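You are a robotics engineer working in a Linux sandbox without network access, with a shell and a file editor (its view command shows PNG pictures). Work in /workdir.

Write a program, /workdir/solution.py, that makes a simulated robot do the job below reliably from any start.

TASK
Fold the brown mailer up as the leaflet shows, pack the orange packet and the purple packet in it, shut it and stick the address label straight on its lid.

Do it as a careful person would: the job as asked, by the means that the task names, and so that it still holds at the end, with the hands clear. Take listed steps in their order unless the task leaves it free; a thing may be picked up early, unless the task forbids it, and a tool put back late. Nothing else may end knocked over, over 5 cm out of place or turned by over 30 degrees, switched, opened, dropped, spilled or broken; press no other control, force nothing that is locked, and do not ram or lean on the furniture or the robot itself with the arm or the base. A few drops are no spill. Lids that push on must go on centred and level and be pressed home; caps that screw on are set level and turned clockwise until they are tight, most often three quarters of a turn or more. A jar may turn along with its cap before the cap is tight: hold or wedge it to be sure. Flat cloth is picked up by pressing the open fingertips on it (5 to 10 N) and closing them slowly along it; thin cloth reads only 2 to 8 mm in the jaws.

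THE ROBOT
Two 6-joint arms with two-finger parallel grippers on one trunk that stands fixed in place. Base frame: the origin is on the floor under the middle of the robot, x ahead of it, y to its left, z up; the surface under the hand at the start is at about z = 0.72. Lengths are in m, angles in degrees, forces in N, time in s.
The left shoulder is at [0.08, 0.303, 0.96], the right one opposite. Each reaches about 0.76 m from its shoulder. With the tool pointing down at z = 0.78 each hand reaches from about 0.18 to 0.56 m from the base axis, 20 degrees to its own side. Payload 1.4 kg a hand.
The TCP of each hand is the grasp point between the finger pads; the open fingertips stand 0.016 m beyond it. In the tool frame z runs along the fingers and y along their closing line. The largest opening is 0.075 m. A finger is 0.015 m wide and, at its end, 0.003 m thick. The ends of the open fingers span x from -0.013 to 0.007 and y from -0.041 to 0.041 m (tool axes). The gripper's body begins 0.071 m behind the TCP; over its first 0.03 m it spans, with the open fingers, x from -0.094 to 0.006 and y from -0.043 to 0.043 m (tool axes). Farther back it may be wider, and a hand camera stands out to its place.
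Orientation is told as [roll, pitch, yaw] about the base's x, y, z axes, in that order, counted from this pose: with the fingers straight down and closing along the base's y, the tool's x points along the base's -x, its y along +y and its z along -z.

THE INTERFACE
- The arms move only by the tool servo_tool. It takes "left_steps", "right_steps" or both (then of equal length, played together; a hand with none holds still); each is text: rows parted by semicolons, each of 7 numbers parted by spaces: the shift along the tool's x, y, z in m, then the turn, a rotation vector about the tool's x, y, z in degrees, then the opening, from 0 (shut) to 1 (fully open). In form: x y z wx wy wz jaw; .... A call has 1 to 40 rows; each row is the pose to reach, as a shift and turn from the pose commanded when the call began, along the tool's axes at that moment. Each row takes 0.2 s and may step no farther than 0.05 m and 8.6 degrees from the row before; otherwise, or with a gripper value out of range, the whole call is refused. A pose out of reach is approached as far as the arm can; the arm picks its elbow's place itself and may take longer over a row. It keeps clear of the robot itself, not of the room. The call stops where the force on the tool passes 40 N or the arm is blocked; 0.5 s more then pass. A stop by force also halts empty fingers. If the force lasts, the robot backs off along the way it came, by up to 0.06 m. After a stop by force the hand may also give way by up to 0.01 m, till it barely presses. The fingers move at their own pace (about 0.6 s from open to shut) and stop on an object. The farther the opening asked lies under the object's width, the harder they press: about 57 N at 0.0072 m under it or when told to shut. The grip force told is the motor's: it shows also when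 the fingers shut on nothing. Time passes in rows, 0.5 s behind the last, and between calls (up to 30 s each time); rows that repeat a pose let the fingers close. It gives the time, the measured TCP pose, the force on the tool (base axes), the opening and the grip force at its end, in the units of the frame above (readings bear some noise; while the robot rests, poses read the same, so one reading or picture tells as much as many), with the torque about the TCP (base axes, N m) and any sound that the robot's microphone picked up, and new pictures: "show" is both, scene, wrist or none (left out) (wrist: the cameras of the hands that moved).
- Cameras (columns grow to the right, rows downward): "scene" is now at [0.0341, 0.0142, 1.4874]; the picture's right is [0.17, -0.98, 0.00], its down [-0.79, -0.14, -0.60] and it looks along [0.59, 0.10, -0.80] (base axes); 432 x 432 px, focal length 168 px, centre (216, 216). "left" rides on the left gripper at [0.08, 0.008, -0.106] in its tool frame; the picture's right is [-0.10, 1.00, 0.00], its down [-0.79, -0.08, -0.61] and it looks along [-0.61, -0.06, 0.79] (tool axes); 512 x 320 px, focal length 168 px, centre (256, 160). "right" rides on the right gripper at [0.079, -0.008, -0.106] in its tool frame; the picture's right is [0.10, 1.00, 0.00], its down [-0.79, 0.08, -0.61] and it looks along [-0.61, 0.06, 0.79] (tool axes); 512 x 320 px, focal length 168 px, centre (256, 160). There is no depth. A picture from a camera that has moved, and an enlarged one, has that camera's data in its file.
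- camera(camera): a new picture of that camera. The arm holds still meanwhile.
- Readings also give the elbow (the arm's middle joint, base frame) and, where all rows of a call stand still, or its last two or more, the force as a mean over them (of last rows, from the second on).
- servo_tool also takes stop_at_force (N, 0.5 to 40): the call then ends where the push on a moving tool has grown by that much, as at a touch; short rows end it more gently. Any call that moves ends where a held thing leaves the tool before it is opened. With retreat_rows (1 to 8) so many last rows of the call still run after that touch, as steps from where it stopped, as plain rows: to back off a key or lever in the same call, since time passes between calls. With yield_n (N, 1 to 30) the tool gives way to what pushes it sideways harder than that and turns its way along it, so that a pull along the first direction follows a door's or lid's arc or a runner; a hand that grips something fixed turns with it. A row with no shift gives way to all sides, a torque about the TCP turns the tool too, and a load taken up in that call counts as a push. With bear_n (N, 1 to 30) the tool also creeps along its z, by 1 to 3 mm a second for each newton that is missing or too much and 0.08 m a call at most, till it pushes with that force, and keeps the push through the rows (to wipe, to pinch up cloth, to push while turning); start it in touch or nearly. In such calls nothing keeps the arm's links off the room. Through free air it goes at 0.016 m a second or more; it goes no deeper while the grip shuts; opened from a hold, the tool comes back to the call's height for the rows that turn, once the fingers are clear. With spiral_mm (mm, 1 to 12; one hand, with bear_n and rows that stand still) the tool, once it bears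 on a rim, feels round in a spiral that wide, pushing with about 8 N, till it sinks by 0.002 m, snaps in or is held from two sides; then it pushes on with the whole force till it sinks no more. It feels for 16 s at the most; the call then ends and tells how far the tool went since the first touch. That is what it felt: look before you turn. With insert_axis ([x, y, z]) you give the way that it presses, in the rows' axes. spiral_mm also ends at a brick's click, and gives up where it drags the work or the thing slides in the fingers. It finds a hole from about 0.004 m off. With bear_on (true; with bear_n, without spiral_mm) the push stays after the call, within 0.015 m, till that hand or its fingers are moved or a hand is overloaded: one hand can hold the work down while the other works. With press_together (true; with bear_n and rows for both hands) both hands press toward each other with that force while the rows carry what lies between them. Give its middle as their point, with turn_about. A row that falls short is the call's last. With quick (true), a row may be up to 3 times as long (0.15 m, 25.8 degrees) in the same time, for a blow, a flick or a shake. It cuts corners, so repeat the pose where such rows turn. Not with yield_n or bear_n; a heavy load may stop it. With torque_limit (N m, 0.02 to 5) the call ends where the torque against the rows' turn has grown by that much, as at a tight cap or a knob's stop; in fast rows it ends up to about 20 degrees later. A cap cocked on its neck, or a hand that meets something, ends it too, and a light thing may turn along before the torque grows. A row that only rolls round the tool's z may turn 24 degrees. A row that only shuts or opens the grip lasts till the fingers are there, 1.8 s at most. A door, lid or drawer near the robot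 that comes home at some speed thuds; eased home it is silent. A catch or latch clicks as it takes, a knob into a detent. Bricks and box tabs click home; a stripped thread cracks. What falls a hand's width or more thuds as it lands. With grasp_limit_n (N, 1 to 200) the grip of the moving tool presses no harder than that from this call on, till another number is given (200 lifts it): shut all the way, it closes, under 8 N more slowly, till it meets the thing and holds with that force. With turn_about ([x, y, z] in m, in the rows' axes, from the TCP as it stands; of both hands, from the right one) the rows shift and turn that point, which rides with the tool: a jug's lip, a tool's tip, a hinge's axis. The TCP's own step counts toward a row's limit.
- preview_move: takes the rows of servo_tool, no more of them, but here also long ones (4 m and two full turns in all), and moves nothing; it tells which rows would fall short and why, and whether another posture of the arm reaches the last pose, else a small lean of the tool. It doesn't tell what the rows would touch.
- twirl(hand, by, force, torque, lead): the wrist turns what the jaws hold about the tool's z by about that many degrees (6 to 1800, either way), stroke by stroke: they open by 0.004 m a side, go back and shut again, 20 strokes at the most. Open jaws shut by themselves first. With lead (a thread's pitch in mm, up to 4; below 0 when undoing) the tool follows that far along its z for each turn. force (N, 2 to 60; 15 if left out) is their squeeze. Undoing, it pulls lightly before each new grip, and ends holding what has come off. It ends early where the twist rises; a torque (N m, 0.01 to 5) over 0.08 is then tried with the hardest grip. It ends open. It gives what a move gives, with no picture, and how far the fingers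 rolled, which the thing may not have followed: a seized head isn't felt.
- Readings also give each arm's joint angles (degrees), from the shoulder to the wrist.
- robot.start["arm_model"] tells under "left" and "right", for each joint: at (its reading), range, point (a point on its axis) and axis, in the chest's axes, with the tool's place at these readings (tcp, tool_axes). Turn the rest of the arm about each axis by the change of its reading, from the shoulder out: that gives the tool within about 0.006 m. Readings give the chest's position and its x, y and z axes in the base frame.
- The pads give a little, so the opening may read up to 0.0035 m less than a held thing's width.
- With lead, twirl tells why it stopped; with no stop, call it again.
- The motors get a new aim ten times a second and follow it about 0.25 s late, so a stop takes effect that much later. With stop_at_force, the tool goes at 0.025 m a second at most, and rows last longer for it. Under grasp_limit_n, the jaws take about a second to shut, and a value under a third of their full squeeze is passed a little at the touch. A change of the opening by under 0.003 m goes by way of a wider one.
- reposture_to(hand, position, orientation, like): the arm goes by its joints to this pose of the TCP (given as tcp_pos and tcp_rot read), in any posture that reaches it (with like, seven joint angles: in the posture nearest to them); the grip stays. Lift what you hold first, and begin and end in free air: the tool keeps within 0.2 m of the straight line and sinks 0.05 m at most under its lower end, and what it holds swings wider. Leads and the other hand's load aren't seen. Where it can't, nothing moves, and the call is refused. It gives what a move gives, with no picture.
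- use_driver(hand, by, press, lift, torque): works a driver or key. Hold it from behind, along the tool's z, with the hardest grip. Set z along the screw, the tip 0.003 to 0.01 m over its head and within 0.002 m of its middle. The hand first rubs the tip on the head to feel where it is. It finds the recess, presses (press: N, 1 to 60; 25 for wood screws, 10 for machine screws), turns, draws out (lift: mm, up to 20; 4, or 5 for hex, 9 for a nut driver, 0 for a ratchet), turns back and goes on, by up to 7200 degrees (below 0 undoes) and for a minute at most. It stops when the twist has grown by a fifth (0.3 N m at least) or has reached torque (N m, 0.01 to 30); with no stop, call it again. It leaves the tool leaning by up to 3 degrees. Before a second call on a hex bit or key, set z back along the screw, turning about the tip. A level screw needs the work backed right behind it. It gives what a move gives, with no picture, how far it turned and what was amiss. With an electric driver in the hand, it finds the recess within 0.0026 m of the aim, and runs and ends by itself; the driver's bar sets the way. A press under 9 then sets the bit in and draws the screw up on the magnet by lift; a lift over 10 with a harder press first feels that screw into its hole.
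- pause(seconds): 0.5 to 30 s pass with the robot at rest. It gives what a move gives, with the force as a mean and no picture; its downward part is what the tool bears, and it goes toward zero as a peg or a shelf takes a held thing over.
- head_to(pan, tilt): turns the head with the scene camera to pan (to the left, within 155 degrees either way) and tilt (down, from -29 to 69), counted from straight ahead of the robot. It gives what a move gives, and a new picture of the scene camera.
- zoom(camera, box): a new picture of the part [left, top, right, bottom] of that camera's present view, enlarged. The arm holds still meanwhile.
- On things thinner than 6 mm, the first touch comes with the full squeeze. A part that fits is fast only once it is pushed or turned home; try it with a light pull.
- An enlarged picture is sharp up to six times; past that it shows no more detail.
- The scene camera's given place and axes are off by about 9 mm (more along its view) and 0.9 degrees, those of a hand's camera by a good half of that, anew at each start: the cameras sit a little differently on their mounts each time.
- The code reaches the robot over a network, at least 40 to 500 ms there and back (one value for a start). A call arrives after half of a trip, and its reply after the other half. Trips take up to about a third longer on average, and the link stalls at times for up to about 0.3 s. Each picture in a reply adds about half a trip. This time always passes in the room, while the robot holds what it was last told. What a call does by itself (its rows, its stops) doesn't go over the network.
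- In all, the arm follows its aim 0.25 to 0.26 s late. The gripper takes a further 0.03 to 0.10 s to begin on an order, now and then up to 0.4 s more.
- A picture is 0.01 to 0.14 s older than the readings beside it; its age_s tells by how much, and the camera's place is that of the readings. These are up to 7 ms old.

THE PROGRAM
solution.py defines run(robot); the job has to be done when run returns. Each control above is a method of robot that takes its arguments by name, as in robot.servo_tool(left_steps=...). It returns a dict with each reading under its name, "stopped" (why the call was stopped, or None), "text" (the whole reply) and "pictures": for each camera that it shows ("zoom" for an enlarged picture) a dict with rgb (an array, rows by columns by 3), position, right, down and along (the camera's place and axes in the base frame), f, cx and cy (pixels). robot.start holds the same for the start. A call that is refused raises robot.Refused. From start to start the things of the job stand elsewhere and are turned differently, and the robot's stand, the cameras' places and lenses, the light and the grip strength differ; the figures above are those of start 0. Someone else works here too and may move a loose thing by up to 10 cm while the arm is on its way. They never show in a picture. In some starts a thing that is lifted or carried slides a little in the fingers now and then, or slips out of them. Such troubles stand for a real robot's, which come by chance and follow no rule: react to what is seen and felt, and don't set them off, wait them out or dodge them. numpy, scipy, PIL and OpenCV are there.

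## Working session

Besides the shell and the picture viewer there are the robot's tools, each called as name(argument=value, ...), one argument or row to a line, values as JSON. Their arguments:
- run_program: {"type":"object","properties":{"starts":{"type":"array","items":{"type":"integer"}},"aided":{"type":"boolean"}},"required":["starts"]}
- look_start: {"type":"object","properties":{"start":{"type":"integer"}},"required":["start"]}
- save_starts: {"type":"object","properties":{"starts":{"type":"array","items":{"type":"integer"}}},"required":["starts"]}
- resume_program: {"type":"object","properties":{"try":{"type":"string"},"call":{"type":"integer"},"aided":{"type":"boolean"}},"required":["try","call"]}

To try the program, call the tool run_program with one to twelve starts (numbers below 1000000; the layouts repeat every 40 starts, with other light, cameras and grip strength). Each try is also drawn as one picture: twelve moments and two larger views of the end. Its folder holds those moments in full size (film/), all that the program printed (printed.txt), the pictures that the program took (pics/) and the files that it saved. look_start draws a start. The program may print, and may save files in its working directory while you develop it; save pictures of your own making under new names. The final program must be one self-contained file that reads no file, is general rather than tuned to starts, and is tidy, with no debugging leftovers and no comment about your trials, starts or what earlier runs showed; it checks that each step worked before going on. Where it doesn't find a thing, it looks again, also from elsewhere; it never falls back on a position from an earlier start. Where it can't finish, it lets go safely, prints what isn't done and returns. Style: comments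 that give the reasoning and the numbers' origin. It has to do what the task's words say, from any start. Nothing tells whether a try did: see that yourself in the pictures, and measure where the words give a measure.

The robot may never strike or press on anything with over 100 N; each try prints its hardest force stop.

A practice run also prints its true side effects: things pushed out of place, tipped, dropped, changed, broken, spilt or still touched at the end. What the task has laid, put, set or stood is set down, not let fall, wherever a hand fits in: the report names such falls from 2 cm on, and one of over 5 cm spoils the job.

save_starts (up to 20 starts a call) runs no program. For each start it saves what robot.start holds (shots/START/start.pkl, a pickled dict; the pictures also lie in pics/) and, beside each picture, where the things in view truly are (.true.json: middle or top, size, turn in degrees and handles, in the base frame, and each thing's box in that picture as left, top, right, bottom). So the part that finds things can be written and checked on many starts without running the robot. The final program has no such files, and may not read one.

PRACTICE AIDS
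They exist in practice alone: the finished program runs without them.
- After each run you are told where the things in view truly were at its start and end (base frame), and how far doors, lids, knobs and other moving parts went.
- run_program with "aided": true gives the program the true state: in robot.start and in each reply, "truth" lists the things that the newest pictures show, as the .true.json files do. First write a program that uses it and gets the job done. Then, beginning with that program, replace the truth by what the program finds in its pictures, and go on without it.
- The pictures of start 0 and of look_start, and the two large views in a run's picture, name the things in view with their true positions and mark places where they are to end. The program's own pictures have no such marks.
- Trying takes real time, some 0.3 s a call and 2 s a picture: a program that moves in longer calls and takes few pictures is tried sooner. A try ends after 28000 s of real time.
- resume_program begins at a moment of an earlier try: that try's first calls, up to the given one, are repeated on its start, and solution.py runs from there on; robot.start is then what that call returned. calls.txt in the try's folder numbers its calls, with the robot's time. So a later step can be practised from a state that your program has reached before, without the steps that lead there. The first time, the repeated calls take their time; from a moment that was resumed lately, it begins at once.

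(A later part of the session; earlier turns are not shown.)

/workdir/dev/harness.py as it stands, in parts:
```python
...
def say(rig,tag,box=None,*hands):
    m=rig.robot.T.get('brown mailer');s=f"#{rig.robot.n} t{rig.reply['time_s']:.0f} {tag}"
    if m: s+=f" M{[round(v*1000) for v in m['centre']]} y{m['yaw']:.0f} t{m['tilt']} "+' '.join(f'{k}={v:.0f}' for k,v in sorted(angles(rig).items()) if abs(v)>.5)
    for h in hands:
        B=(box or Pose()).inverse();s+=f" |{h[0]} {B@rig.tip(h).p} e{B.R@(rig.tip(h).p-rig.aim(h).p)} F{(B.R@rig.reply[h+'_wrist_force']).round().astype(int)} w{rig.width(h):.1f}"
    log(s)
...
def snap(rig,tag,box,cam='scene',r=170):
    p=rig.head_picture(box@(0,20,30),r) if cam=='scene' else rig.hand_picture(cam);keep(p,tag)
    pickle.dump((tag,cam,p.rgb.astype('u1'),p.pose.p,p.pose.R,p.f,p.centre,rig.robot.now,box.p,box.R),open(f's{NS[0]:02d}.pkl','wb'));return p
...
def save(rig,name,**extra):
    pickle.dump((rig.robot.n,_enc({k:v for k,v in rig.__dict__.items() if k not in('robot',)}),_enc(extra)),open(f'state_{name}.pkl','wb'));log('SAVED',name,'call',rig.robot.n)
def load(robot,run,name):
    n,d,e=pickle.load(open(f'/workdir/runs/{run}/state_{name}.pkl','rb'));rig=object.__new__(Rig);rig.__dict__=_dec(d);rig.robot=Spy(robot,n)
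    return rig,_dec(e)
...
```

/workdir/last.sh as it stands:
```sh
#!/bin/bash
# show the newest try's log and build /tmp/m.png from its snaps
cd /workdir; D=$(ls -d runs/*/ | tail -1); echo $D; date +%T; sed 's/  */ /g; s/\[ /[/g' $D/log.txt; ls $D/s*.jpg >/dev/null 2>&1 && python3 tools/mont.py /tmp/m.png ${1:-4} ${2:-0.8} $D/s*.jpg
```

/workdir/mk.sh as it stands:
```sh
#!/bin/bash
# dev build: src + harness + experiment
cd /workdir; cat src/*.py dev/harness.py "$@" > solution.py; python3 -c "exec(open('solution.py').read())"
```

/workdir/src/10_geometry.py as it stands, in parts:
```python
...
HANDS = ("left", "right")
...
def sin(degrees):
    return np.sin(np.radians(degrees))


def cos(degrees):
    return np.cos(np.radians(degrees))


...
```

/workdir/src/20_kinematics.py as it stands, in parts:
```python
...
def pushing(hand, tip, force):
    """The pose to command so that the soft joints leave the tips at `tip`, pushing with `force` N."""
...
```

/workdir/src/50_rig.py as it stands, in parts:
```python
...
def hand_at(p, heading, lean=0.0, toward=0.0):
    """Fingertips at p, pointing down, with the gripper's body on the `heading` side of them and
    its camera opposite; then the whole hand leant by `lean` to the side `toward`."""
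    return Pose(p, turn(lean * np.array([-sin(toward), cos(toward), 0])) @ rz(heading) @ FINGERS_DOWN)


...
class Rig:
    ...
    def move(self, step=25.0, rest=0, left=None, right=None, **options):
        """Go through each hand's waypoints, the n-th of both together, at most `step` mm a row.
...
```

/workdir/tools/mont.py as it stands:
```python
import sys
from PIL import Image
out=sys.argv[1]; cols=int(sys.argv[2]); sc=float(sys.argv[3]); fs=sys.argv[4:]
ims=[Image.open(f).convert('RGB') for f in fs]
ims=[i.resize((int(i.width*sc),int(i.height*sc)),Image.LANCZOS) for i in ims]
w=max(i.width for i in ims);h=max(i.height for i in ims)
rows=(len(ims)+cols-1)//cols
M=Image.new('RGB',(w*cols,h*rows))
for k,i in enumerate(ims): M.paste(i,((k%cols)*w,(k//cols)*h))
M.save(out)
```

resume_program(
  try="006_start1",
  call=25,
  aided=true,
)

```text
start 1: the program ran to its end; ended at 71 s after 17 calls; force stops 0; side effects: ord mailer is still touched; picture: runs/011_start1/film.png
truly, at the start (base frame, m): brown mailer middle [0.414, -0.024, 0.721], turned -91.0 degrees; orange packet middle [0.505, 0.259, 0.728], turned 54.0 degrees; brown mailer inside top [0.418, -0.024, 0.723], turned -91.0 degrees; purple packet middle [0.601, 0.2, 0.728], turned 85.0 degrees; address label middle [0.459, -0.368, 0.795], turned -84.0 degrees; brown mailer right front ear middle [0.333, -0.125, 0.721], turned to -0.0 degrees (shut 90.0, open 0.0); pin cap middle [0.38, 0.535, 0.738], turned -47.0 degrees; brown mailer right wall top middle [0.412, -0.166, 0.721], turned to 0.0 degrees (shut 90.0, open 0.0); brown mailer right outer wall middle [0.412, -0.135, 0.721], turned to -0.0 degrees (shut 90.0, open 0.0); brown mailer right inner wall middle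 [0.411, -0.196, 0.721], turned to 0.0 degrees (shut 90.0, open 0.0); brown mailer front wall middle [0.334, -0.023, 0.721], turned to 0.0 degrees (shut 90.0, open 0.0); wooden hub middle [0.39, 0.615, 0.746], turned -118.0 degrees; axle cap middle [0.445, 0.534, 0.742], turned 81.0 degrees; brown mailer right back ear middle [0.491, -0.128, 0.721], turned to 0.0 degrees (shut 90.0, open 0.0); bobbin cradle middle [0.465, 0.58, 0.73], turned -90.0 degrees; brown mailer back wall middle [0.494, -0.025, 0.721], turned to -0.0 degrees (shut 90.0, open 0.0)
truly, at the end (base frame, m): brown mailer middle [0.414, -0.024, 0.721], turned -91.0 degrees; orange packet middle [0.505, 0.259, 0.728], turned 54.0 degrees; brown mailer inside top [0.418, -0.024, 0.723], turned -91.0 degrees; purple packet middle [0.601, 0.2, 0.728], turned 85.0 degrees; brown mailer right outer wall middle [0.412, -0.135, 0.721], turned to 0.0 degrees (shut 90.0, open 0.0); brown mailer left inner wall middle [0.416, 0.148, 0.722], turned to 0.3 degrees (shut 90.0, open 0.0); brown mailer back wall middle [0.494, -0.025, 0.721], turned to 0.0 degrees (shut 90.0, open 0.0); brown mailer right wall top middle [0.412, -0.165, 0.722], turned to -0.0 degrees (shut 90.0, open 0.0); brown mailer left wall top middle [0.416, 0.118, 0.722], turned to 0.4 degrees (shut 90.0, open 0.0); brown mailer right back ear middle [0.491, -0.128, 0.722], turned to 0.0 degrees (shut 90.0, open 0.0); brown mailer front wall middle [0.334, -0.023, 0.722], turned to 0.0 degrees (shut 90.0, open 0.0); brown mailer right front ear middle [0.333, -0.125, 0.722], turned to 0.0 degrees (shut 90.0, open 0.0); brown mailer left outer wall middle [0.415, 0.087, 0.722], turned to 0.2 degrees (shut 90.0, open 0.0); brown mailer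 right inner wall middle [0.411, -0.196, 0.722], turned to -0.0 degrees (shut 90.0, open 0.0); brown mailer left back ear middle [0.494, 0.078, 0.722], turned to 0.0 degrees (shut 90.0, open 0.0); brown mailer left front ear middle [0.336, 0.08, 0.722], turned to -0.0 degrees (shut 90.0, open 0.0)
truly, parts that move: brown mailer right front ear turns from 90 (shut) to 0 (open) degrees: -0 at the start, -0 to -0 on the way, 0 at the end; brown mailer right wall top turns from 90 (shut) to 0 (open) degrees: 0 at the start, 0 to 0 on the way, -0 at the end; brown mailer right outer wall turns from 90 (shut) to 0 (open) degrees: -0 at the start, -0 to -0 on the way, 0 at the end; brown mailer right inner wall turns from 90 (shut) to 0 (open) degrees: 0 at the start, 0 to 0 on the way, -0 at the end; brown mailer front wall turns from 90 (shut) to 0 (open) degrees: 0 at the start, 0 to 0 on the way, 0 at the end; brown mailer right back ear turns from 90 (shut) to 0 (open) degrees: 0 at the start, 0 to 0 on the way, 0 at the end; brown mailer back wall turns from 90 (shut) to 0 (open) degrees: -0 at the start, -0 to -0 on the way, 0 at the end; brown mailer left inner wall turns from 90 (shut) to 0 (open) degrees: 0 at the start, 0 to 0.3 on the way, 0.3 at the end
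```

```bash
/workdir/last.sh 3 .8
```

```text
runs/011_start1/
15:52:04
#28 t52 hold M[414, -24, 721] y-91 t0 |l [-211.6 -0.3 -2.8] e[0.8 -0.4 1.5] F[0 -3 1] w0.1 |r [44.2 -5.4 -2.4] e[-17.3 16.5 15. ] F[1 0 27] w74.8
SAVED hold call 28
#29 t54 f0 M[414, -24, 721] y-91 t0 |l [-202.7 -1.1 -3.7] e[-2.3 -1.2 0.5] F[-5 4 0] w0.1
#30 t55 f3 M[414, -24, 721] y-91 t0 |l [-198.7 -1.5 -3.1] e[-3.2 -0.8 -2.4] F[-3 4 -3] w0.1
#31 t57 f6 M[414, -24, 721] y-91 t0 |l [-196.2 -1.2 -1.2] e[-5.5 0.4 -4.2] F[-6 4 -1] w0.1
#32 t58 f10 M[414, -24, 721] y-91 t0 |l [-195.4 -1.5 -0.9] e[-11. 1.1 -8.8] F[-9 4 0] w0.1
#34 t60 a2 M[414, -24, 721] y-91 t0 |l [-191.9 -1.6 5.5] e[-2.8 -0.3 -4.2] F[-1 4 -2] w0.1
#35 t61 a4 M[414, -24, 721] y-91 t0 |l [-191.2 -1.6 10.1] e[-2.1 -0.4 -3.1] F[-2 4 -3] w0.1
#36 t62 a8 M[414, -24, 721] y-91 t0 |l [-191.1 -1.9 17.2] e[-2.4 -0.7 -3.1] F[0 4 -3] w0.1
#37 t64 a12 M[414, -24, 721] y-91 t0 |l [-189.1 -1.5 24.6] e[-1.3 -0.3 -2.7] F[0 2 -3] w0.1
#38 t66 a20 M[414, -24, 721] y-91 t0 |l [-184.8 -0.6 39.1] e[-0.1 0.5 -1.8] F[0 3 -3] w0.1
#39 t68 a30 M[414, -24, 721] y-91 t0 |l [-176.6 -0.5 55.5] e[1.2 0.5 -1.2] F[-1 4 -2] w0.1
#40 t70 a45 M[414, -24, 721] y-91 t0 |l [-162.1 -0.1 76.6] e[0.2 0.6 -0.4] F[-1 2 -2] w0.1
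#42 t70 M[414, -24, 721] y-91 t0 
SAVED a45 call 42
```

```bash
cd /workdir; cat > dev/e1.py <<'E'
def main(robot):
    rig,e=load(robot,'006_start1','cal');B=e['B']
    hr=lambda z,F=(0,0,0):pushing('right',B@hand_at((40,0,z),180,15,0),B.R@F)
    hl=lambda x,z,F=(0,0,0):pushing('left',B@hand_at((-x,0,z),90,18,180),B.R@F)
    rig.move(right=[hr(40),hr(10)],left=[(hl(210,120),0),hl(210,20)])
    rig.move(4,right=hr(0),left=hl(210,-3,(0,0,-2)));rig.move(4,right=hr(0,(0,0,-20)));say(rig,'hold',B,*HANDS)
    save(rig,'hold',B=B)
    for f in(0,3,6): rig.move(3,left=hl(200,-3,(f,0,-2)));say(rig,f'f{f}',B,'left')
    snap(rig,'push',B,'left')
    for a in(0,2,4,8,12,20,30,45):
        rig.move(3,left=hl(86+114*cos(a),114*sin(a),(5*cos(a),0,-5*sin(a))));say(rig,f'a{a}',B,'left')
    snap(rig,'45',B,'right');snap(rig,'45',B,'left');say(rig,'')
    save(rig,'a45',B=B)
    rig.move(10,left=hl(230,80));say(rig,'rel',B,'left')
E
./mk.sh dev/e1.py
```

```text
(no output)
```

resume_program(
  try="006_start1",
  call=25,
  aided=true,
)

```text
start 1: the program ran to its end; ended at 73 s after 18 calls; force stops 0; side effects: ord mailer is still touched; picture: runs/012_start1/film.png
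truly, at the start (base frame, m): brown mailer middle [0.414, -0.024, 0.721], turned -91.0 degrees; orange packet middle [0.505, 0.259, 0.728], turned 54.0 degrees; brown mailer inside top [0.418, -0.024, 0.723], turned -91.0 degrees; purple packet middle [0.601, 0.2, 0.728], turned 85.0 degrees; address label middle [0.459, -0.368, 0.795], turned -84.0 degrees; brown mailer right front ear middle [0.333, -0.125, 0.721], turned to -0.0 degrees (shut 90.0, open 0.0); pin cap middle [0.38, 0.535, 0.738], turned -47.0 degrees; brown mailer right wall top middle [0.412, -0.166, 0.721], turned to 0.0 degrees (shut 90.0, open 0.0); brown mailer right outer wall middle [0.412, -0.135, 0.721], turned to -0.0 degrees (shut 90.0, open 0.0); brown mailer right inner wall middle [0.411, -0.196, 0.721], turned to 0.0 degrees (shut 90.0, open 0.0); brown mailer front wall middle [0.334, -0.023, 0.721], turned to 0.0 degrees (shut 90.0, open 0.0); wooden hub middle [0.39, 0.615, 0.746], turned -118.0 degrees; axle cap middle [0.445, 0.534, 0.742], turned 81.0 degrees; brown mailer right back ear middle [0.491, -0.128, 0.721], turned to 0.0 degrees (shut 90.0, open 0.0); bobbin cradle middle [0.465, 0.58, 0.73], turned -90.0 degrees; brown mailer back wall middle [0.494, -0.025, 0.721], turned to -0.0 degrees (shut 90.0, open 0.0)
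truly, at the end (base frame, m): brown mailer middle [0.413, -0.024, 0.721], turned -91.0 degrees; orange packet middle [0.505, 0.259, 0.728], turned 54.0 degrees; brown mailer inside top [0.417, -0.024, 0.723], turned -91.0 degrees; purple packet middle [0.601, 0.2, 0.728], turned 85.0 degrees; address label middle [0.459, -0.368, 0.795], turned -84.0 degrees; brown mailer right outer wall middle [0.412, -0.135, 0.721], turned to 0.0 degrees (shut 90.0, open 0.0); brown mailer back wall middle [0.494, -0.025, 0.722], turned to 0.0 degrees (shut 90.0, open 0.0); brown mailer front wall middle [0.334, -0.023, 0.722], turned to 0.1 degrees (shut 90.0, open 0.0); brown mailer right back ear middle [0.491, -0.128, 0.721], turned to 0.0 degrees (shut 90.0, open 0.0); brown mailer right wall top middle [0.411, -0.166, 0.722], turned to -0.0 degrees (shut 90.0, open 0.0); brown mailer right front ear middle [0.333, -0.125, 0.722], turned to 0.0 degrees (shut 90.0, open 0.0); brown mailer left inner wall middle [0.416, 0.148, 0.722], turned to 0.1 degrees (shut 90.0, open 0.0); brown mailer right inner wall middle [0.411, -0.196, 0.722], turned to -0.0 degrees (shut 90.0, open 0.0); brown mailer left wall top middle [0.416, 0.118, 0.722], turned to 0.2 degrees (shut 90.0, open 0.0); brown mailer left outer wall middle [0.415, 0.087, 0.722], turned to 0.5 degrees (shut 90.0, open 0.0); brown mailer lid middle [0.572, -0.026, 0.722], turned to -0.0 degrees (shut 90.0, open 0.0)
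truly, parts that move: brown mailer right front ear turns from 90 (shut) to 0 (open) degrees: -0 at the start, -0 to -0 on the way, 0 at the end; brown mailer right wall top turns from 90 (shut) to 0 (open) degrees: 0 at the start, 0 to 0 on the way, -0 at the end; brown mailer right outer wall turns from 90 (shut) to 0 (open) degrees: -0 at the start, -0 to -0 on the way, 0 at the end; brown mailer right inner wall turns from 90 (shut) to 0 (open) degrees: 0 at the start, 0 to 0 on the way, -0 at the end; brown mailer front wall turns from 90 (shut) to 0 (open) degrees: 0 at the start, 0 to 0.1 on the way, 0.1 at the end; brown mailer right back ear turns from 90 (shut) to 0 (open) degrees: 0 at the start, 0 to 0 on the way, 0 at the end; brown mailer back wall turns from 90 (shut) to 0 (open) degrees: -0 at the start, -0 to -0 on the way, 0 at the end; brown mailer left inner wall turns from 90 (shut) to 0 (open) degrees: 0 at the start, 0 to 0.2 on the way, 0.1 at the end
```

```bash
/workdir/last.sh 3 .8
```

```text
runs/012_start1/
15:53:20
#28 t52 hold M[414, -24, 721] y-91 t0 |l [-211.7 -0.8 -4.3] e[-0.2 -0.7 0.8] F[0 -3 1] w0.1 |r [44.2 -5.5 -4.3] e[-8.8 12.2 13.9] F[-2 4 28] w74.8
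SAVED hold call 28
#29 t53 f0 M[414, -24, 721] y-91 t0 |l [-209.5 -1.2 -4.3] e[-8. -1.1 0.8] F[-7 1 6] w0.1
#30 t54 f3 M[413, -24, 721] y-91 t0 |l [-198.9 -0.1 -3.3] e[-5.7 -0.7 -0.7] F[-3 -1 0] w0.1
#31 t56 f6 M[413, -24, 721] y-91 t0 |l [-197.8 -0.5 -3.5] e[-12.9 -1.7 -3.6] F[-7 5 0] w0.1
#33 t58 a0 M[413, -24, 721] y-91 t0 Lo=1 |l [-198.1 -0.6 -0.7] e[-12. -1.7 -5. ] F[-4 5 -2] w0.1
#34 t59 a2 M[413, -24, 721] y-91 t0 |l [-189.2 0.4 6.2] e[-3. -0.7 -1.9] F[-1 -2 -3] w0.1
#35 t60 a4 M[413, -24, 721] y-91 t0 |l [-188.8 0.9 9.8] e[-2.6 -0.2 -2. ] F[-1 1 -3] w0.1
#36 t62 a8 M[413, -24, 721] y-91 t0 |l [-188. 1.3 17.1] e[-2.3 0.3 -2.2] F[1 2 -3] w0.1
#37 t63 a12 M[413, -24, 721] y-91 t0 |l [-187. 1.3 24.1] e[-2.3 0.2 -2.6] F[0 0 -2] w0.1
#38 t65 a20 M[413, -24, 721] y-91 t0 |l [-181.6 1.1 39.7] e[-0.2 0. -1.4] F[-1 1 -3] w0.1
#39 t67 a30 M[413, -24, 721] y-91 t0 |l [-174.6 0.8 56.9] e[0. -0.3 -1. ] F[-1 1 -2] w0.1
#40 t70 a45 M[413, -24, 721] y-91 t0 |l [-159.1 1. 78.7] e[0.3 -0.2 -0.9] F[-1 0 -2] w0.1
#42 t70 M[413, -24, 721] y-91 t0 
SAVED a45 call 42
#43 t73 rel M[413, -24, 721] y-91 t0 |l [-228.1 0.2 79.6] e[1.9 0.2 -0.4] F[1 2 -1] w0.1
```

```bash
cd /workdir && wc -l src/* dev/* && cat mk.sh last.sh && cat src/10_geometry.py src/20_kinematics.py
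```

```text
   89 src/10_geometry.py
   60 src/20_kinematics.py
   89 src/30_vision.py
   80 src/40_blank.py
  123 src/50_rig.py
   53 src/60_calibrate.py
   27 dev/base0.py
   14 dev/e1.py
   25 dev/e2.py
   55 dev/fit0.py
   22 dev/handmodel.py
   59 dev/harness.py
    3 dev/lib.py
  699 total
#!/bin/bash
# dev build: src + harness + experiment
cd /workdir; cat src/*.py dev/harness.py "$@" > solution.py; python3 -c "exec(open('solution.py').read())"
#!/bin/bash
# show the newest try's log and build /tmp/m.png from its snaps
cd /workdir; D=$(ls -d runs/*/ | tail -1); echo $D; date +%T; sed 's/  */ /g; s/\[ /[/g' $D/log.txt; ls $D/s*.jpg >/dev/null 2>&1 && python3 tools/mont.py /tmp/m.png ${1:-4} ${2:-0.8} $D/s*.jpg
import cv2
import numpy as np
from scipy.ndimage import gaussian_filter, map_coordinates
from scipy.optimize import least_squares
from scipy.spatial.transform import Rotation

MM = 0.001
TABLE_Z = 720.0                     # from the task's text
HANDS = ("left", "right")
X, Y, Z = np.eye(3)


class Failed(Exception):
    """A step could not be done, even after looking and trying again."""


# ---------------------------------------------------------------- geometry

def sin(degrees):
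    return np.sin(np.radians(degrees))


def cos(degrees):
    return np.cos(np.radians(degrees))


def atan2(y, x):
    return np.degrees(np.arctan2(y, x))


def wrap(degrees, period=360):
    return (degrees + period / 2) % period - period / 2


def unit(v):
    v = np.asarray(v, float)
    return v / np.linalg.norm(v, axis=-1, keepdims=True)


def rx(a):
    c, s = cos(a), sin(a)
    return np.array([[1, 0, 0], [0, c, -s], [0, s, c]])


def ry(a):
    c, s = cos(a), sin(a)
    return np.array([[c, 0, s], [0, 1, 0], [-s, 0, c]])


def rz(a):
    c, s = cos(a), sin(a)
    return np.array([[c, -s, 0], [s, c, 0], [0, 0, 1]])


def turn(vector):
    """Rotation matrix of a rotation vector in degrees."""
    return cv2.Rodrigues(np.radians(np.asarray(vector, float)))[0]


def turn_vector(matrix):
    return Rotation.from_matrix(matrix).as_rotvec(degrees=True)


class Pose:
    """A frame: its origin p, in mm like all lengths here, and its axes as the columns of R."""

    def __init__(self, p=(0, 0, 0), R=np.eye(3)):
        self.p, self.R = np.array(p, float), np.array(R, float)

    def __matmul__(self, other):
        if isinstance(other, Pose):
            return Pose(self.p + self.R @ other.p, self.R @ other.R)
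        return np.asarray(other, float) @ self.R.T + self.p

    def inverse(self):
        return Pose(-self.R.T @ self.p, self.R.T)

    def shifted(self, by):
        return Pose(self.p + by, self.R)

    def toward(self, other, share):
        return Pose(self.p + share * (other.p - self.p),
                    self.R @ turn(share * turn_vector(self.R.T @ other.R)))

    @property
    def yaw(self):
        return atan2(self.R[1, 0], self.R[0, 0])


# -------------------------------------------------------------- kinematics
# Link lengths are those of robot.start["arm_model"]. Hand poses are those of the
# fingertips, 16 mm beyond the TCP, since all folding is done with the tips.

TCP_TO_TIP = Pose((0, 0, 16))
WRIST_TO_TIP = np.array([44.0, 0, 182.3])
TOOL_AT_ZERO = np.array([[0, 0, 1], [0, 1, 0], [-1, 0, 0.0]])
FINGERS_DOWN = np.diag([-1.0, 1, -1])
UPPER_ARM, FOREARM, FOREARM_RISE = 264.0, np.hypot(245, 60), atan2(60, 245)
JOINT_LOW = np.array([-140, -88, -72, -88, -88, -118])
JOINT_HIGH = np.array([140, 118, 85, 88, 88, 118])
SIDE = {"left": 1, "right": -1}


def arm_base(hand):
    return np.array([60.0, 300 * SIDE[hand], 960])


def forward(hand, q):
    """Tip pose for six joint angles (counted alike for both arms)."""
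    pitch = q[1] + q[2] + q[3]
    wrist = (20 * X + ry(q[1]) @ (0, 0, UPPER_ARM) + ry(q[1] + q[2]) @ (245, 0, 60)
             + ry(pitch) @ (74, 0, 0))
    R = rz(q[0]) @ ry(pitch) @ rz(q[4]) @ rx(q[5]) @ TOOL_AT_ZERO
    return Pose(arm_base(hand) + rz(q[0]) @ wrist + R @ WRIST_TO_TIP, R)


def inverse(hand, tip):
    """Joint angles, elbow up, for a tip pose. Beyond reach the elbow comes out past its limit."""
    wrist = tip.p - tip.R @ WRIST_TO_TIP - arm_base(hand)
    pan = atan2(wrist[1], wrist[0])
    M = rz(-pan) @ tip.R @ TOOL_AT_ZERO.T
    pitch = 90 + wrap(atan2(-M[2, 0], M[0, 0]) - 90)
    sway = np.degrees(np.arcsin(np.clip(M[1, 0], -1, 1)))
    roll = atan2(-M[1, 2], M[1, 1])
    out, _, up = rz(-pan) @ wrist - 20 * X - ry(pitch) @ (74, 0, 0)
    bend = np.degrees(np.arccos(np.clip(
        (out ** 2 + up ** 2 - UPPER_ARM ** 2 - FOREARM ** 2) / (2 * UPPER_ARM * FOREARM), -1, 1)))
    shoulder = atan2(out, up) - atan2(FOREARM * sin(bend), UPPER_ARM + FOREARM * cos(bend))
    elbow = bend - 90 + FOREARM_RISE
    return np.array([pan, shoulder, elbow, pitch - shoulder - elbow, sway, roll])


def joint_room(hand, tip):
    """Degrees that the joint nearest its limit has left; negative when out of reach."""
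    q = inverse(hand, tip)
    return min((q - JOINT_LOW).min(), (JOINT_HIGH - q).min())


JOINT_STIFFNESS = np.array([220, 220, 220, 15, 15, 10.0])      # N m per radian, measured by pushing


def pushing(hand, tip, force):
    """The pose to command so that the soft joints leave the tips at `tip`, pushing with `force` N."""
    q = inverse(hand, tip)
    here = forward(hand, q).p
    levers = np.array([forward(hand, q + nudge).p - here for nudge in 0.01 * np.eye(6)]) / np.radians(0.01)
    return forward(hand, q + np.degrees(levers @ force * MM / JOINT_STIFFNESS))
```

```bash
cd /workdir && cat src/50_rig.py src/60_calibrate.py dev/harness.py dev/e1.py
```

```text
# ----------------------------------------------------------------- the rig

FULL_OPENING = 75.0


def hand_at(p, heading, lean=0.0, toward=0.0):
    """Fingertips at p, pointing down, with the gripper's body on the `heading` side of them and
    its camera opposite; then the whole hand leant by `lean` to the side `toward`."""
    return Pose(p, turn(lean * np.array([-sin(toward), cos(toward), 0])) @ rz(heading) @ FINGERS_DOWN)


class Arm:
    """One arm's commanded pose, and what tells its true pose from the one that it reads."""

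    def __init__(self, hand):
        self.hand = hand
        self.offsets = np.zeros(6)      # true joint angles less those read
        self.mount = None               # the camera's true pose in the tips' frame
        self.command = None
        self.opening = FULL_OPENING

    def true(self, read):
        return forward(self.hand, inverse(self.hand, read) + self.offsets)

    def as_read(self, true):
        q = inverse(self.hand, true) - self.offsets
        return forward(self.hand, np.clip(q, JOINT_LOW + 1, JOINT_HIGH - 1))


class Rig:
    """Both arms and the cameras, addressed in true poses of the base frame."""

    def __init__(self, robot):
        self.robot = robot
        self.reply = robot.start
        self.head = None                # the scene camera's calibrated pose
        self.arms = {hand: Arm(hand) for hand in HANDS}
        for hand, arm in self.arms.items():
            arm.command = self.read(hand)
            arm.mount = arm.command.inverse() @ Picture(robot.start["pictures"][hand]).pose

    def read(self, hand):
        roll, pitch, yaw = self.reply[hand + "_tcp_rot"]
        R = rz(yaw) @ ry(pitch) @ rx(roll) @ FINGERS_DOWN
        return Pose(np.array(self.reply[hand + "_tcp_pos"]) / MM, R) @ TCP_TO_TIP

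    def tip(self, hand):
        return self.arms[hand].true(self.read(hand))

    def aim(self, hand):
        return self.arms[hand].true(self.arms[hand].command)

    def width(self, hand):
        return self.reply[hand + "_grip_width"] / MM

    def move(self, step=25.0, rest=0, left=None, right=None, **options):
        """Go through each hand's waypoints, the n-th of both together, at most `step` mm a row.

        A waypoint is a pose or (pose, opening). Returns why the robot stopped short, or None.
        """
        paths = {hand: path if isinstance(path, list) else [path]
                 for hand, path in zip(HANDS, (left, right)) if path is not None}
        rows = {hand: [(self.aim(hand), self.arms[hand].opening)] for hand in paths}
        for index in range(max(map(len, paths.values()))):
            legs, count = {}, 1
            for hand, path in paths.items():
                start, goal = rows[hand][-1], path[min(index, len(path) - 1)]
                legs[hand] = start, goal = start, (goal if isinstance(goal, tuple) else (goal, start[1]))
                angle = np.linalg.norm(turn_vector(start[0].R.T @ goal[0].R))
                # A row may turn 8.6 degrees; the fingers need three rows for their whole way.
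                count = max(count, np.linalg.norm(goal[0].p - start[0].p) / step,
                            angle / min(8, step), abs(goal[1] - start[1]) / 25)
            for hand, (start, goal) in legs.items():
                rows[hand] += [(start[0].toward(goal[0], s), start[1] + s * (goal[1] - start[1]))
                               for s in np.linspace(0, 1, int(np.ceil(count)) + 1)[1:]]
        rows = {hand: path[1:] + path[-1:] * rest for hand, path in rows.items()}
        for first in range(0, len(next(iter(rows.values()))), 40):
            stopped = self.send({hand: path[first:first + 40] for hand, path in rows.items()}, options)
            if stopped:
                return stopped
        return None

    def send(self, rows, options):
        steps = {}
        for hand, path in rows.items():
            arm = self.arms[hand]
            back, lines = arm.command.inverse(), []
            for pose, arm.opening in path:
                arm.command = arm.as_read(pose)
                shift = back @ arm.command @ TCP_TO_TIP.inverse()
                row = [*(shift.p + TCP_TO_TIP.p) * MM, *turn_vector(shift.R), arm.opening / FULL_OPENING]
                lines.append(" ".join(f"{value:.5f}" for value in row))
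            steps[hand + "_steps"] = "; ".join(lines)
        self.reply = self.robot.servo_tool(**steps, **options)
        for hand in rows:
            # Rows count from the robot's own command, which stays where a cut-short move ended.
            if self.reply["stopped"] or f"{hand} hand out of reach" in self.reply["text"]:
                self.arms[hand].command = self.read(hand)
        return self.reply["stopped"]

    def hand_picture(self, hand):
        picture = Picture(self.robot.camera(camera=hand)["pictures"][hand])
        picture.pose = self.tip(hand) @ self.arms[hand].mount
        return picture

    def aim_head(self):
        self.overview = Picture(self.robot.head_to(pan=0, tilt=60)["pictures"]["scene"])
        self.head = self.overview.pose

    def head_picture(self, middle, radius):
        """An enlarged scene picture of everything within `radius` of the point `middle`."""
        column, row = self.overview.project(np.array(middle, float), self.head)
        half = self.overview.f * radius / np.linalg.norm(middle - self.head.p)
        box = np.clip([column - half, row - half, column + half, row + half], 0, 431)
        picture = Picture(self.robot.zoom(camera="scene", box=[int(v) for v in box])["pictures"]["zoom"])
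        picture.pose = self.head
        return picture

    def park(self, *hands):
        """Out of the scene camera's view of the work, high over everything on the table."""
        self.move(40, **{hand: hand_at((300, 370 * SIDE[hand], 930), 0) for hand in hands})


# ------------------------------------------------------------- calibration

def calibration_views(hand, blank):
    """Poses over the blank that differ enough in roll and lean to tell the joints' errors apart."""
    toward = blank @ (0, 50, 0) - arm_base(hand)
    ahead = atan2(toward[1], toward[0])
    reach = min(np.hypot(*toward[:2]) - 20, 410)
    spot = arm_base(hand) * (1, 1, 0) + (reach * cos(ahead), reach * sin(ahead), TABLE_Z + 110)
    return [hand_at(spot, ahead + SIDE[hand] * roll, lean, ahead + SIDE[hand] * side)
            for roll, lean, side in ((50, 0, 0), (0, 25, 180), (-55, 0, 0), (-10, 25, -110), (20, 25, 110))]


def calibrate(rig, blank):
    """Find the joints' and hand cameras' errors, with the flat blank as the target."""
    views, shifts = [], {}
    for hand, arm in rig.arms.items():
        pictures, guess = [], blank
        for pose in calibration_views(hand, blank):
            rig.move(40, rest=1, **{hand: (pose, FULL_OPENING)})
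            picture = rig.hand_picture(hand)
            pictures.append(picture)
            seen, fitting = camera_from_edges(picture, guess.inverse() @ picture.pose)
            if fitting > 150:
                guess = picture.pose @ seen.inverse()
                views.append((hand, inverse(hand, rig.read(hand)), seen))
        shifts[hand] = camera_shift_from_fingers(pictures, arm.mount)
        rig.park(hand)

    def unpack(v):
        arms = {hand: (part[:6], Pose(rig.arms[hand].mount.p + part[6:9], turn(part[9:]) @ rig.arms[hand].mount.R))
                for hand, part in zip(HANDS, v[3:].reshape(2, 12))}
        return on_table(*(v[:3] + (*blank.p[:2], blank.yaw))), arms

    def misses(v):
        target, arms = unpack(v)
        out = []
        for hand, q, seen in views:
            miss = (target @ seen).inverse() @ forward(hand, q + arms[hand][0]) @ arms[hand][1]
            out += [miss.p, turn_vector(miss.R) / 0.25]
        for hand, part in zip(HANDS, v[3:].reshape(2, 12)):
            # The fingers fix where the tips lie in the camera's frame, best across its view.
            tips = arms[hand][1].inverse().p - rig.arms[hand].mount.shifted(shifts[hand]).inverse().p
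            out += [part[:6] / 1.5, part[9:] / 0.4, tips / (0.3, 0.3, 1.0)]
        return np.concatenate(out)

    fit = least_squares(misses, np.zeros(27), loss="soft_l1", f_scale=2)
    blank, arms = unpack(fit.x)
    for hand, arm in rig.arms.items():
        arm.offsets, arm.mount = arms[hand]
    log("calib", len(views), np.sqrt(np.mean(fit.fun ** 2)), fit.x, shifts)
    return blank


# development only: logging, state saving and restoring
import pickle,time,os,traceback
np.set_printoptions(precision=1,suppress=True,linewidth=200)
def log(*a):
    with open('log.txt','a') as f: print(*[round(float(x),2) if isinstance(x,(float,np.floating)) else x for x in a],file=f)
SHORT={'front wall':'F','back wall':'B','lid':'Lid','tuck flap':'Tk'}
for _s in('left','right'):
    for _n,_k in(('front ear','fe'),('back ear','be'),('outer wall','o'),('wall top','t'),('inner wall','i'),('lid wing','w')): SHORT[_s+' '+_n]=_s[0].upper()+_k
class Spy:
    def __init__(s,robot,n=0): s.r=robot;s.start=robot.start;s.Refused=robot.Refused;s.n=n;s.T={};s.eat(robot.start)
    def eat(s,r):
        s.now={t['name']:t for t in r.get('truth') or []};s.T.update(s.now)
    def __getattr__(s,k):
        def f(**kw):
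            r=getattr(s.r,k)(**kw);s.n+=1;s.eat(r)
            if k=='servo_tool':
                for l in r['text'].split('\n'):
                    if not l.startswith(('left_','right_','time_s','chest','head pan')) and 'joints allow' not in l and 'stops so far' not in l: log('   !',s.n,l.replace(', approached as far as the arm can','')[:200]);s.bad=s.__dict__.get('bad',0)+('out of reach' in l)+3*('passed its limit' in l);assert s.bad<3
            return r
        return f
def truth_box(rig):
    m=rig.robot.T['brown mailer'];return on_table(m['centre'][0]*1000,m['centre'][1]*1000,m['yaw'])
def angles(rig): return {SHORT[n[13:]]:t['now'] for n,t in rig.robot.now.items() if n[13:] in SHORT}
def say(rig,tag,box=None,*hands):
    m=rig.robot.T.get('brown mailer');s=f"#{rig.robot.n} t{rig.reply['time_s']:.0f} {tag}"
    if m: s+=f" M{[round(v*1000) for v in m['centre']]} y{m['yaw']:.0f} t{m['tilt']} "+' '.join(f'{k}={v:.0f}' for k,v in sorted(angles(rig).items()) if abs(v)>.5)
    for h in hands:
        B=(box or Pose()).inverse();s+=f" |{h[0]} {B@rig.tip(h).p} e{B.R@(rig.tip(h).p-rig.aim(h).p)} F{(B.R@rig.reply[h+'_wrist_force']).round().astype(int)} w{rig.width(h):.1f}"
    log(s)
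NS=[0]
def keep(p,tag):
    NS[0]+=1;im=np.ascontiguousarray((p.rgb if hasattr(p,'rgb') else p)[...,::-1].astype('u1'));cv2.putText(im,tag,(4,16),0,.55,(0,255,255),2);cv2.imwrite(f's{NS[0]:02d}.jpg',im)
def snap(rig,tag,box,cam='scene',r=170):
    p=rig.head_picture(box@(0,20,30),r) if cam=='scene' else rig.hand_picture(cam);keep(p,tag)
    pickle.dump((tag,cam,p.rgb.astype('u1'),p.pose.p,p.pose.R,p.f,p.centre,rig.robot.now,box.p,box.R),open(f's{NS[0]:02d}.pkl','wb'));return p
def _enc(o):
    if isinstance(o,(Pose,Arm,Picture)): return ('@',type(o).__name__,{k:_enc(v) for k,v in o.__dict__.items() if k not in('rgb','smooth','redness')})
    if isinstance(o,dict): return {k:_enc(v) for k,v in o.items()}
    return o
def _dec(o):
    if isinstance(o,tuple) and len(o)==3 and isinstance(o[0],str) and o[0]=='@':
        x=object.__new__(globals()[o[1]]);x.__dict__=_dec(o[2]);return x
    if isinstance(o,dict): return {k:_dec(v) for k,v in o.items()}
    return o
def save(rig,name,**extra):
    pickle.dump((rig.robot.n,_enc({k:v for k,v in rig.__dict__.items() if k not in('robot',)}),_enc(extra)),open(f'state_{name}.pkl','wb'));log('SAVED',name,'call',rig.robot.n)
def load(robot,run,name):
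    n,d,e=pickle.load(open(f'/workdir/runs/{run}/state_{name}.pkl','rb'));rig=object.__new__(Rig);rig.__dict__=_dec(d);rig.robot=Spy(robot,n)
    return rig,_dec(e)
_send=Rig.send
def _send2(s,rows,o):
    for h,p in rows.items():
        r=[joint_room(h,x[0]) for x in p]
        if min(r)<1: log('   ! limit',h,inverse(h,p[int(np.argmin(r))][0]))
    return _send(s,rows,o)
Rig.send=_send2
def run(robot):
    try: main(robot)
    except Exception as e: log('EXC',repr(e),[(f.name,f.line[:60]) for f in traceback.extract_tb(e.__traceback__)[1:5]])
def main(robot):
    rig,e=load(robot,'006_start1','cal');B=e['B']
    hr=lambda z,F=(0,0,0):pushing('right',B@hand_at((40,0,z),180,15,0),B.R@F)
    hl=lambda x,z,F=(0,0,0):pushing('left',B@hand_at((-x,0,z),90,18,180),B.R@F)
    rig.move(right=[hr(40),hr(10)],left=[(hl(210,120),0),hl(210,20)])
    rig.move(4,right=hr(0),left=hl(210,-3,(0,0,-2)));rig.move(4,right=hr(0,(0,0,-20)));say(rig,'hold',B,*HANDS)
    save(rig,'hold',B=B)
    for f in(0,3,6): rig.move(3,left=hl(200,-3,(f,0,-2)));say(rig,f'f{f}',B,'left')
    snap(rig,'push',B,'left')
    for a in(0,2,4,8,12,20,30,45):
        rig.move(3,left=hl(86+114*cos(a),114*sin(a),(5*cos(a),0,-5*sin(a))));say(rig,f'a{a}',B,'left')
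    snap(rig,'45',B,'right');snap(rig,'45',B,'left');say(rig,'')
    save(rig,'a45',B=B)
    rig.move(10,left=hl(230,80));say(rig,'rel',B,'left')
```

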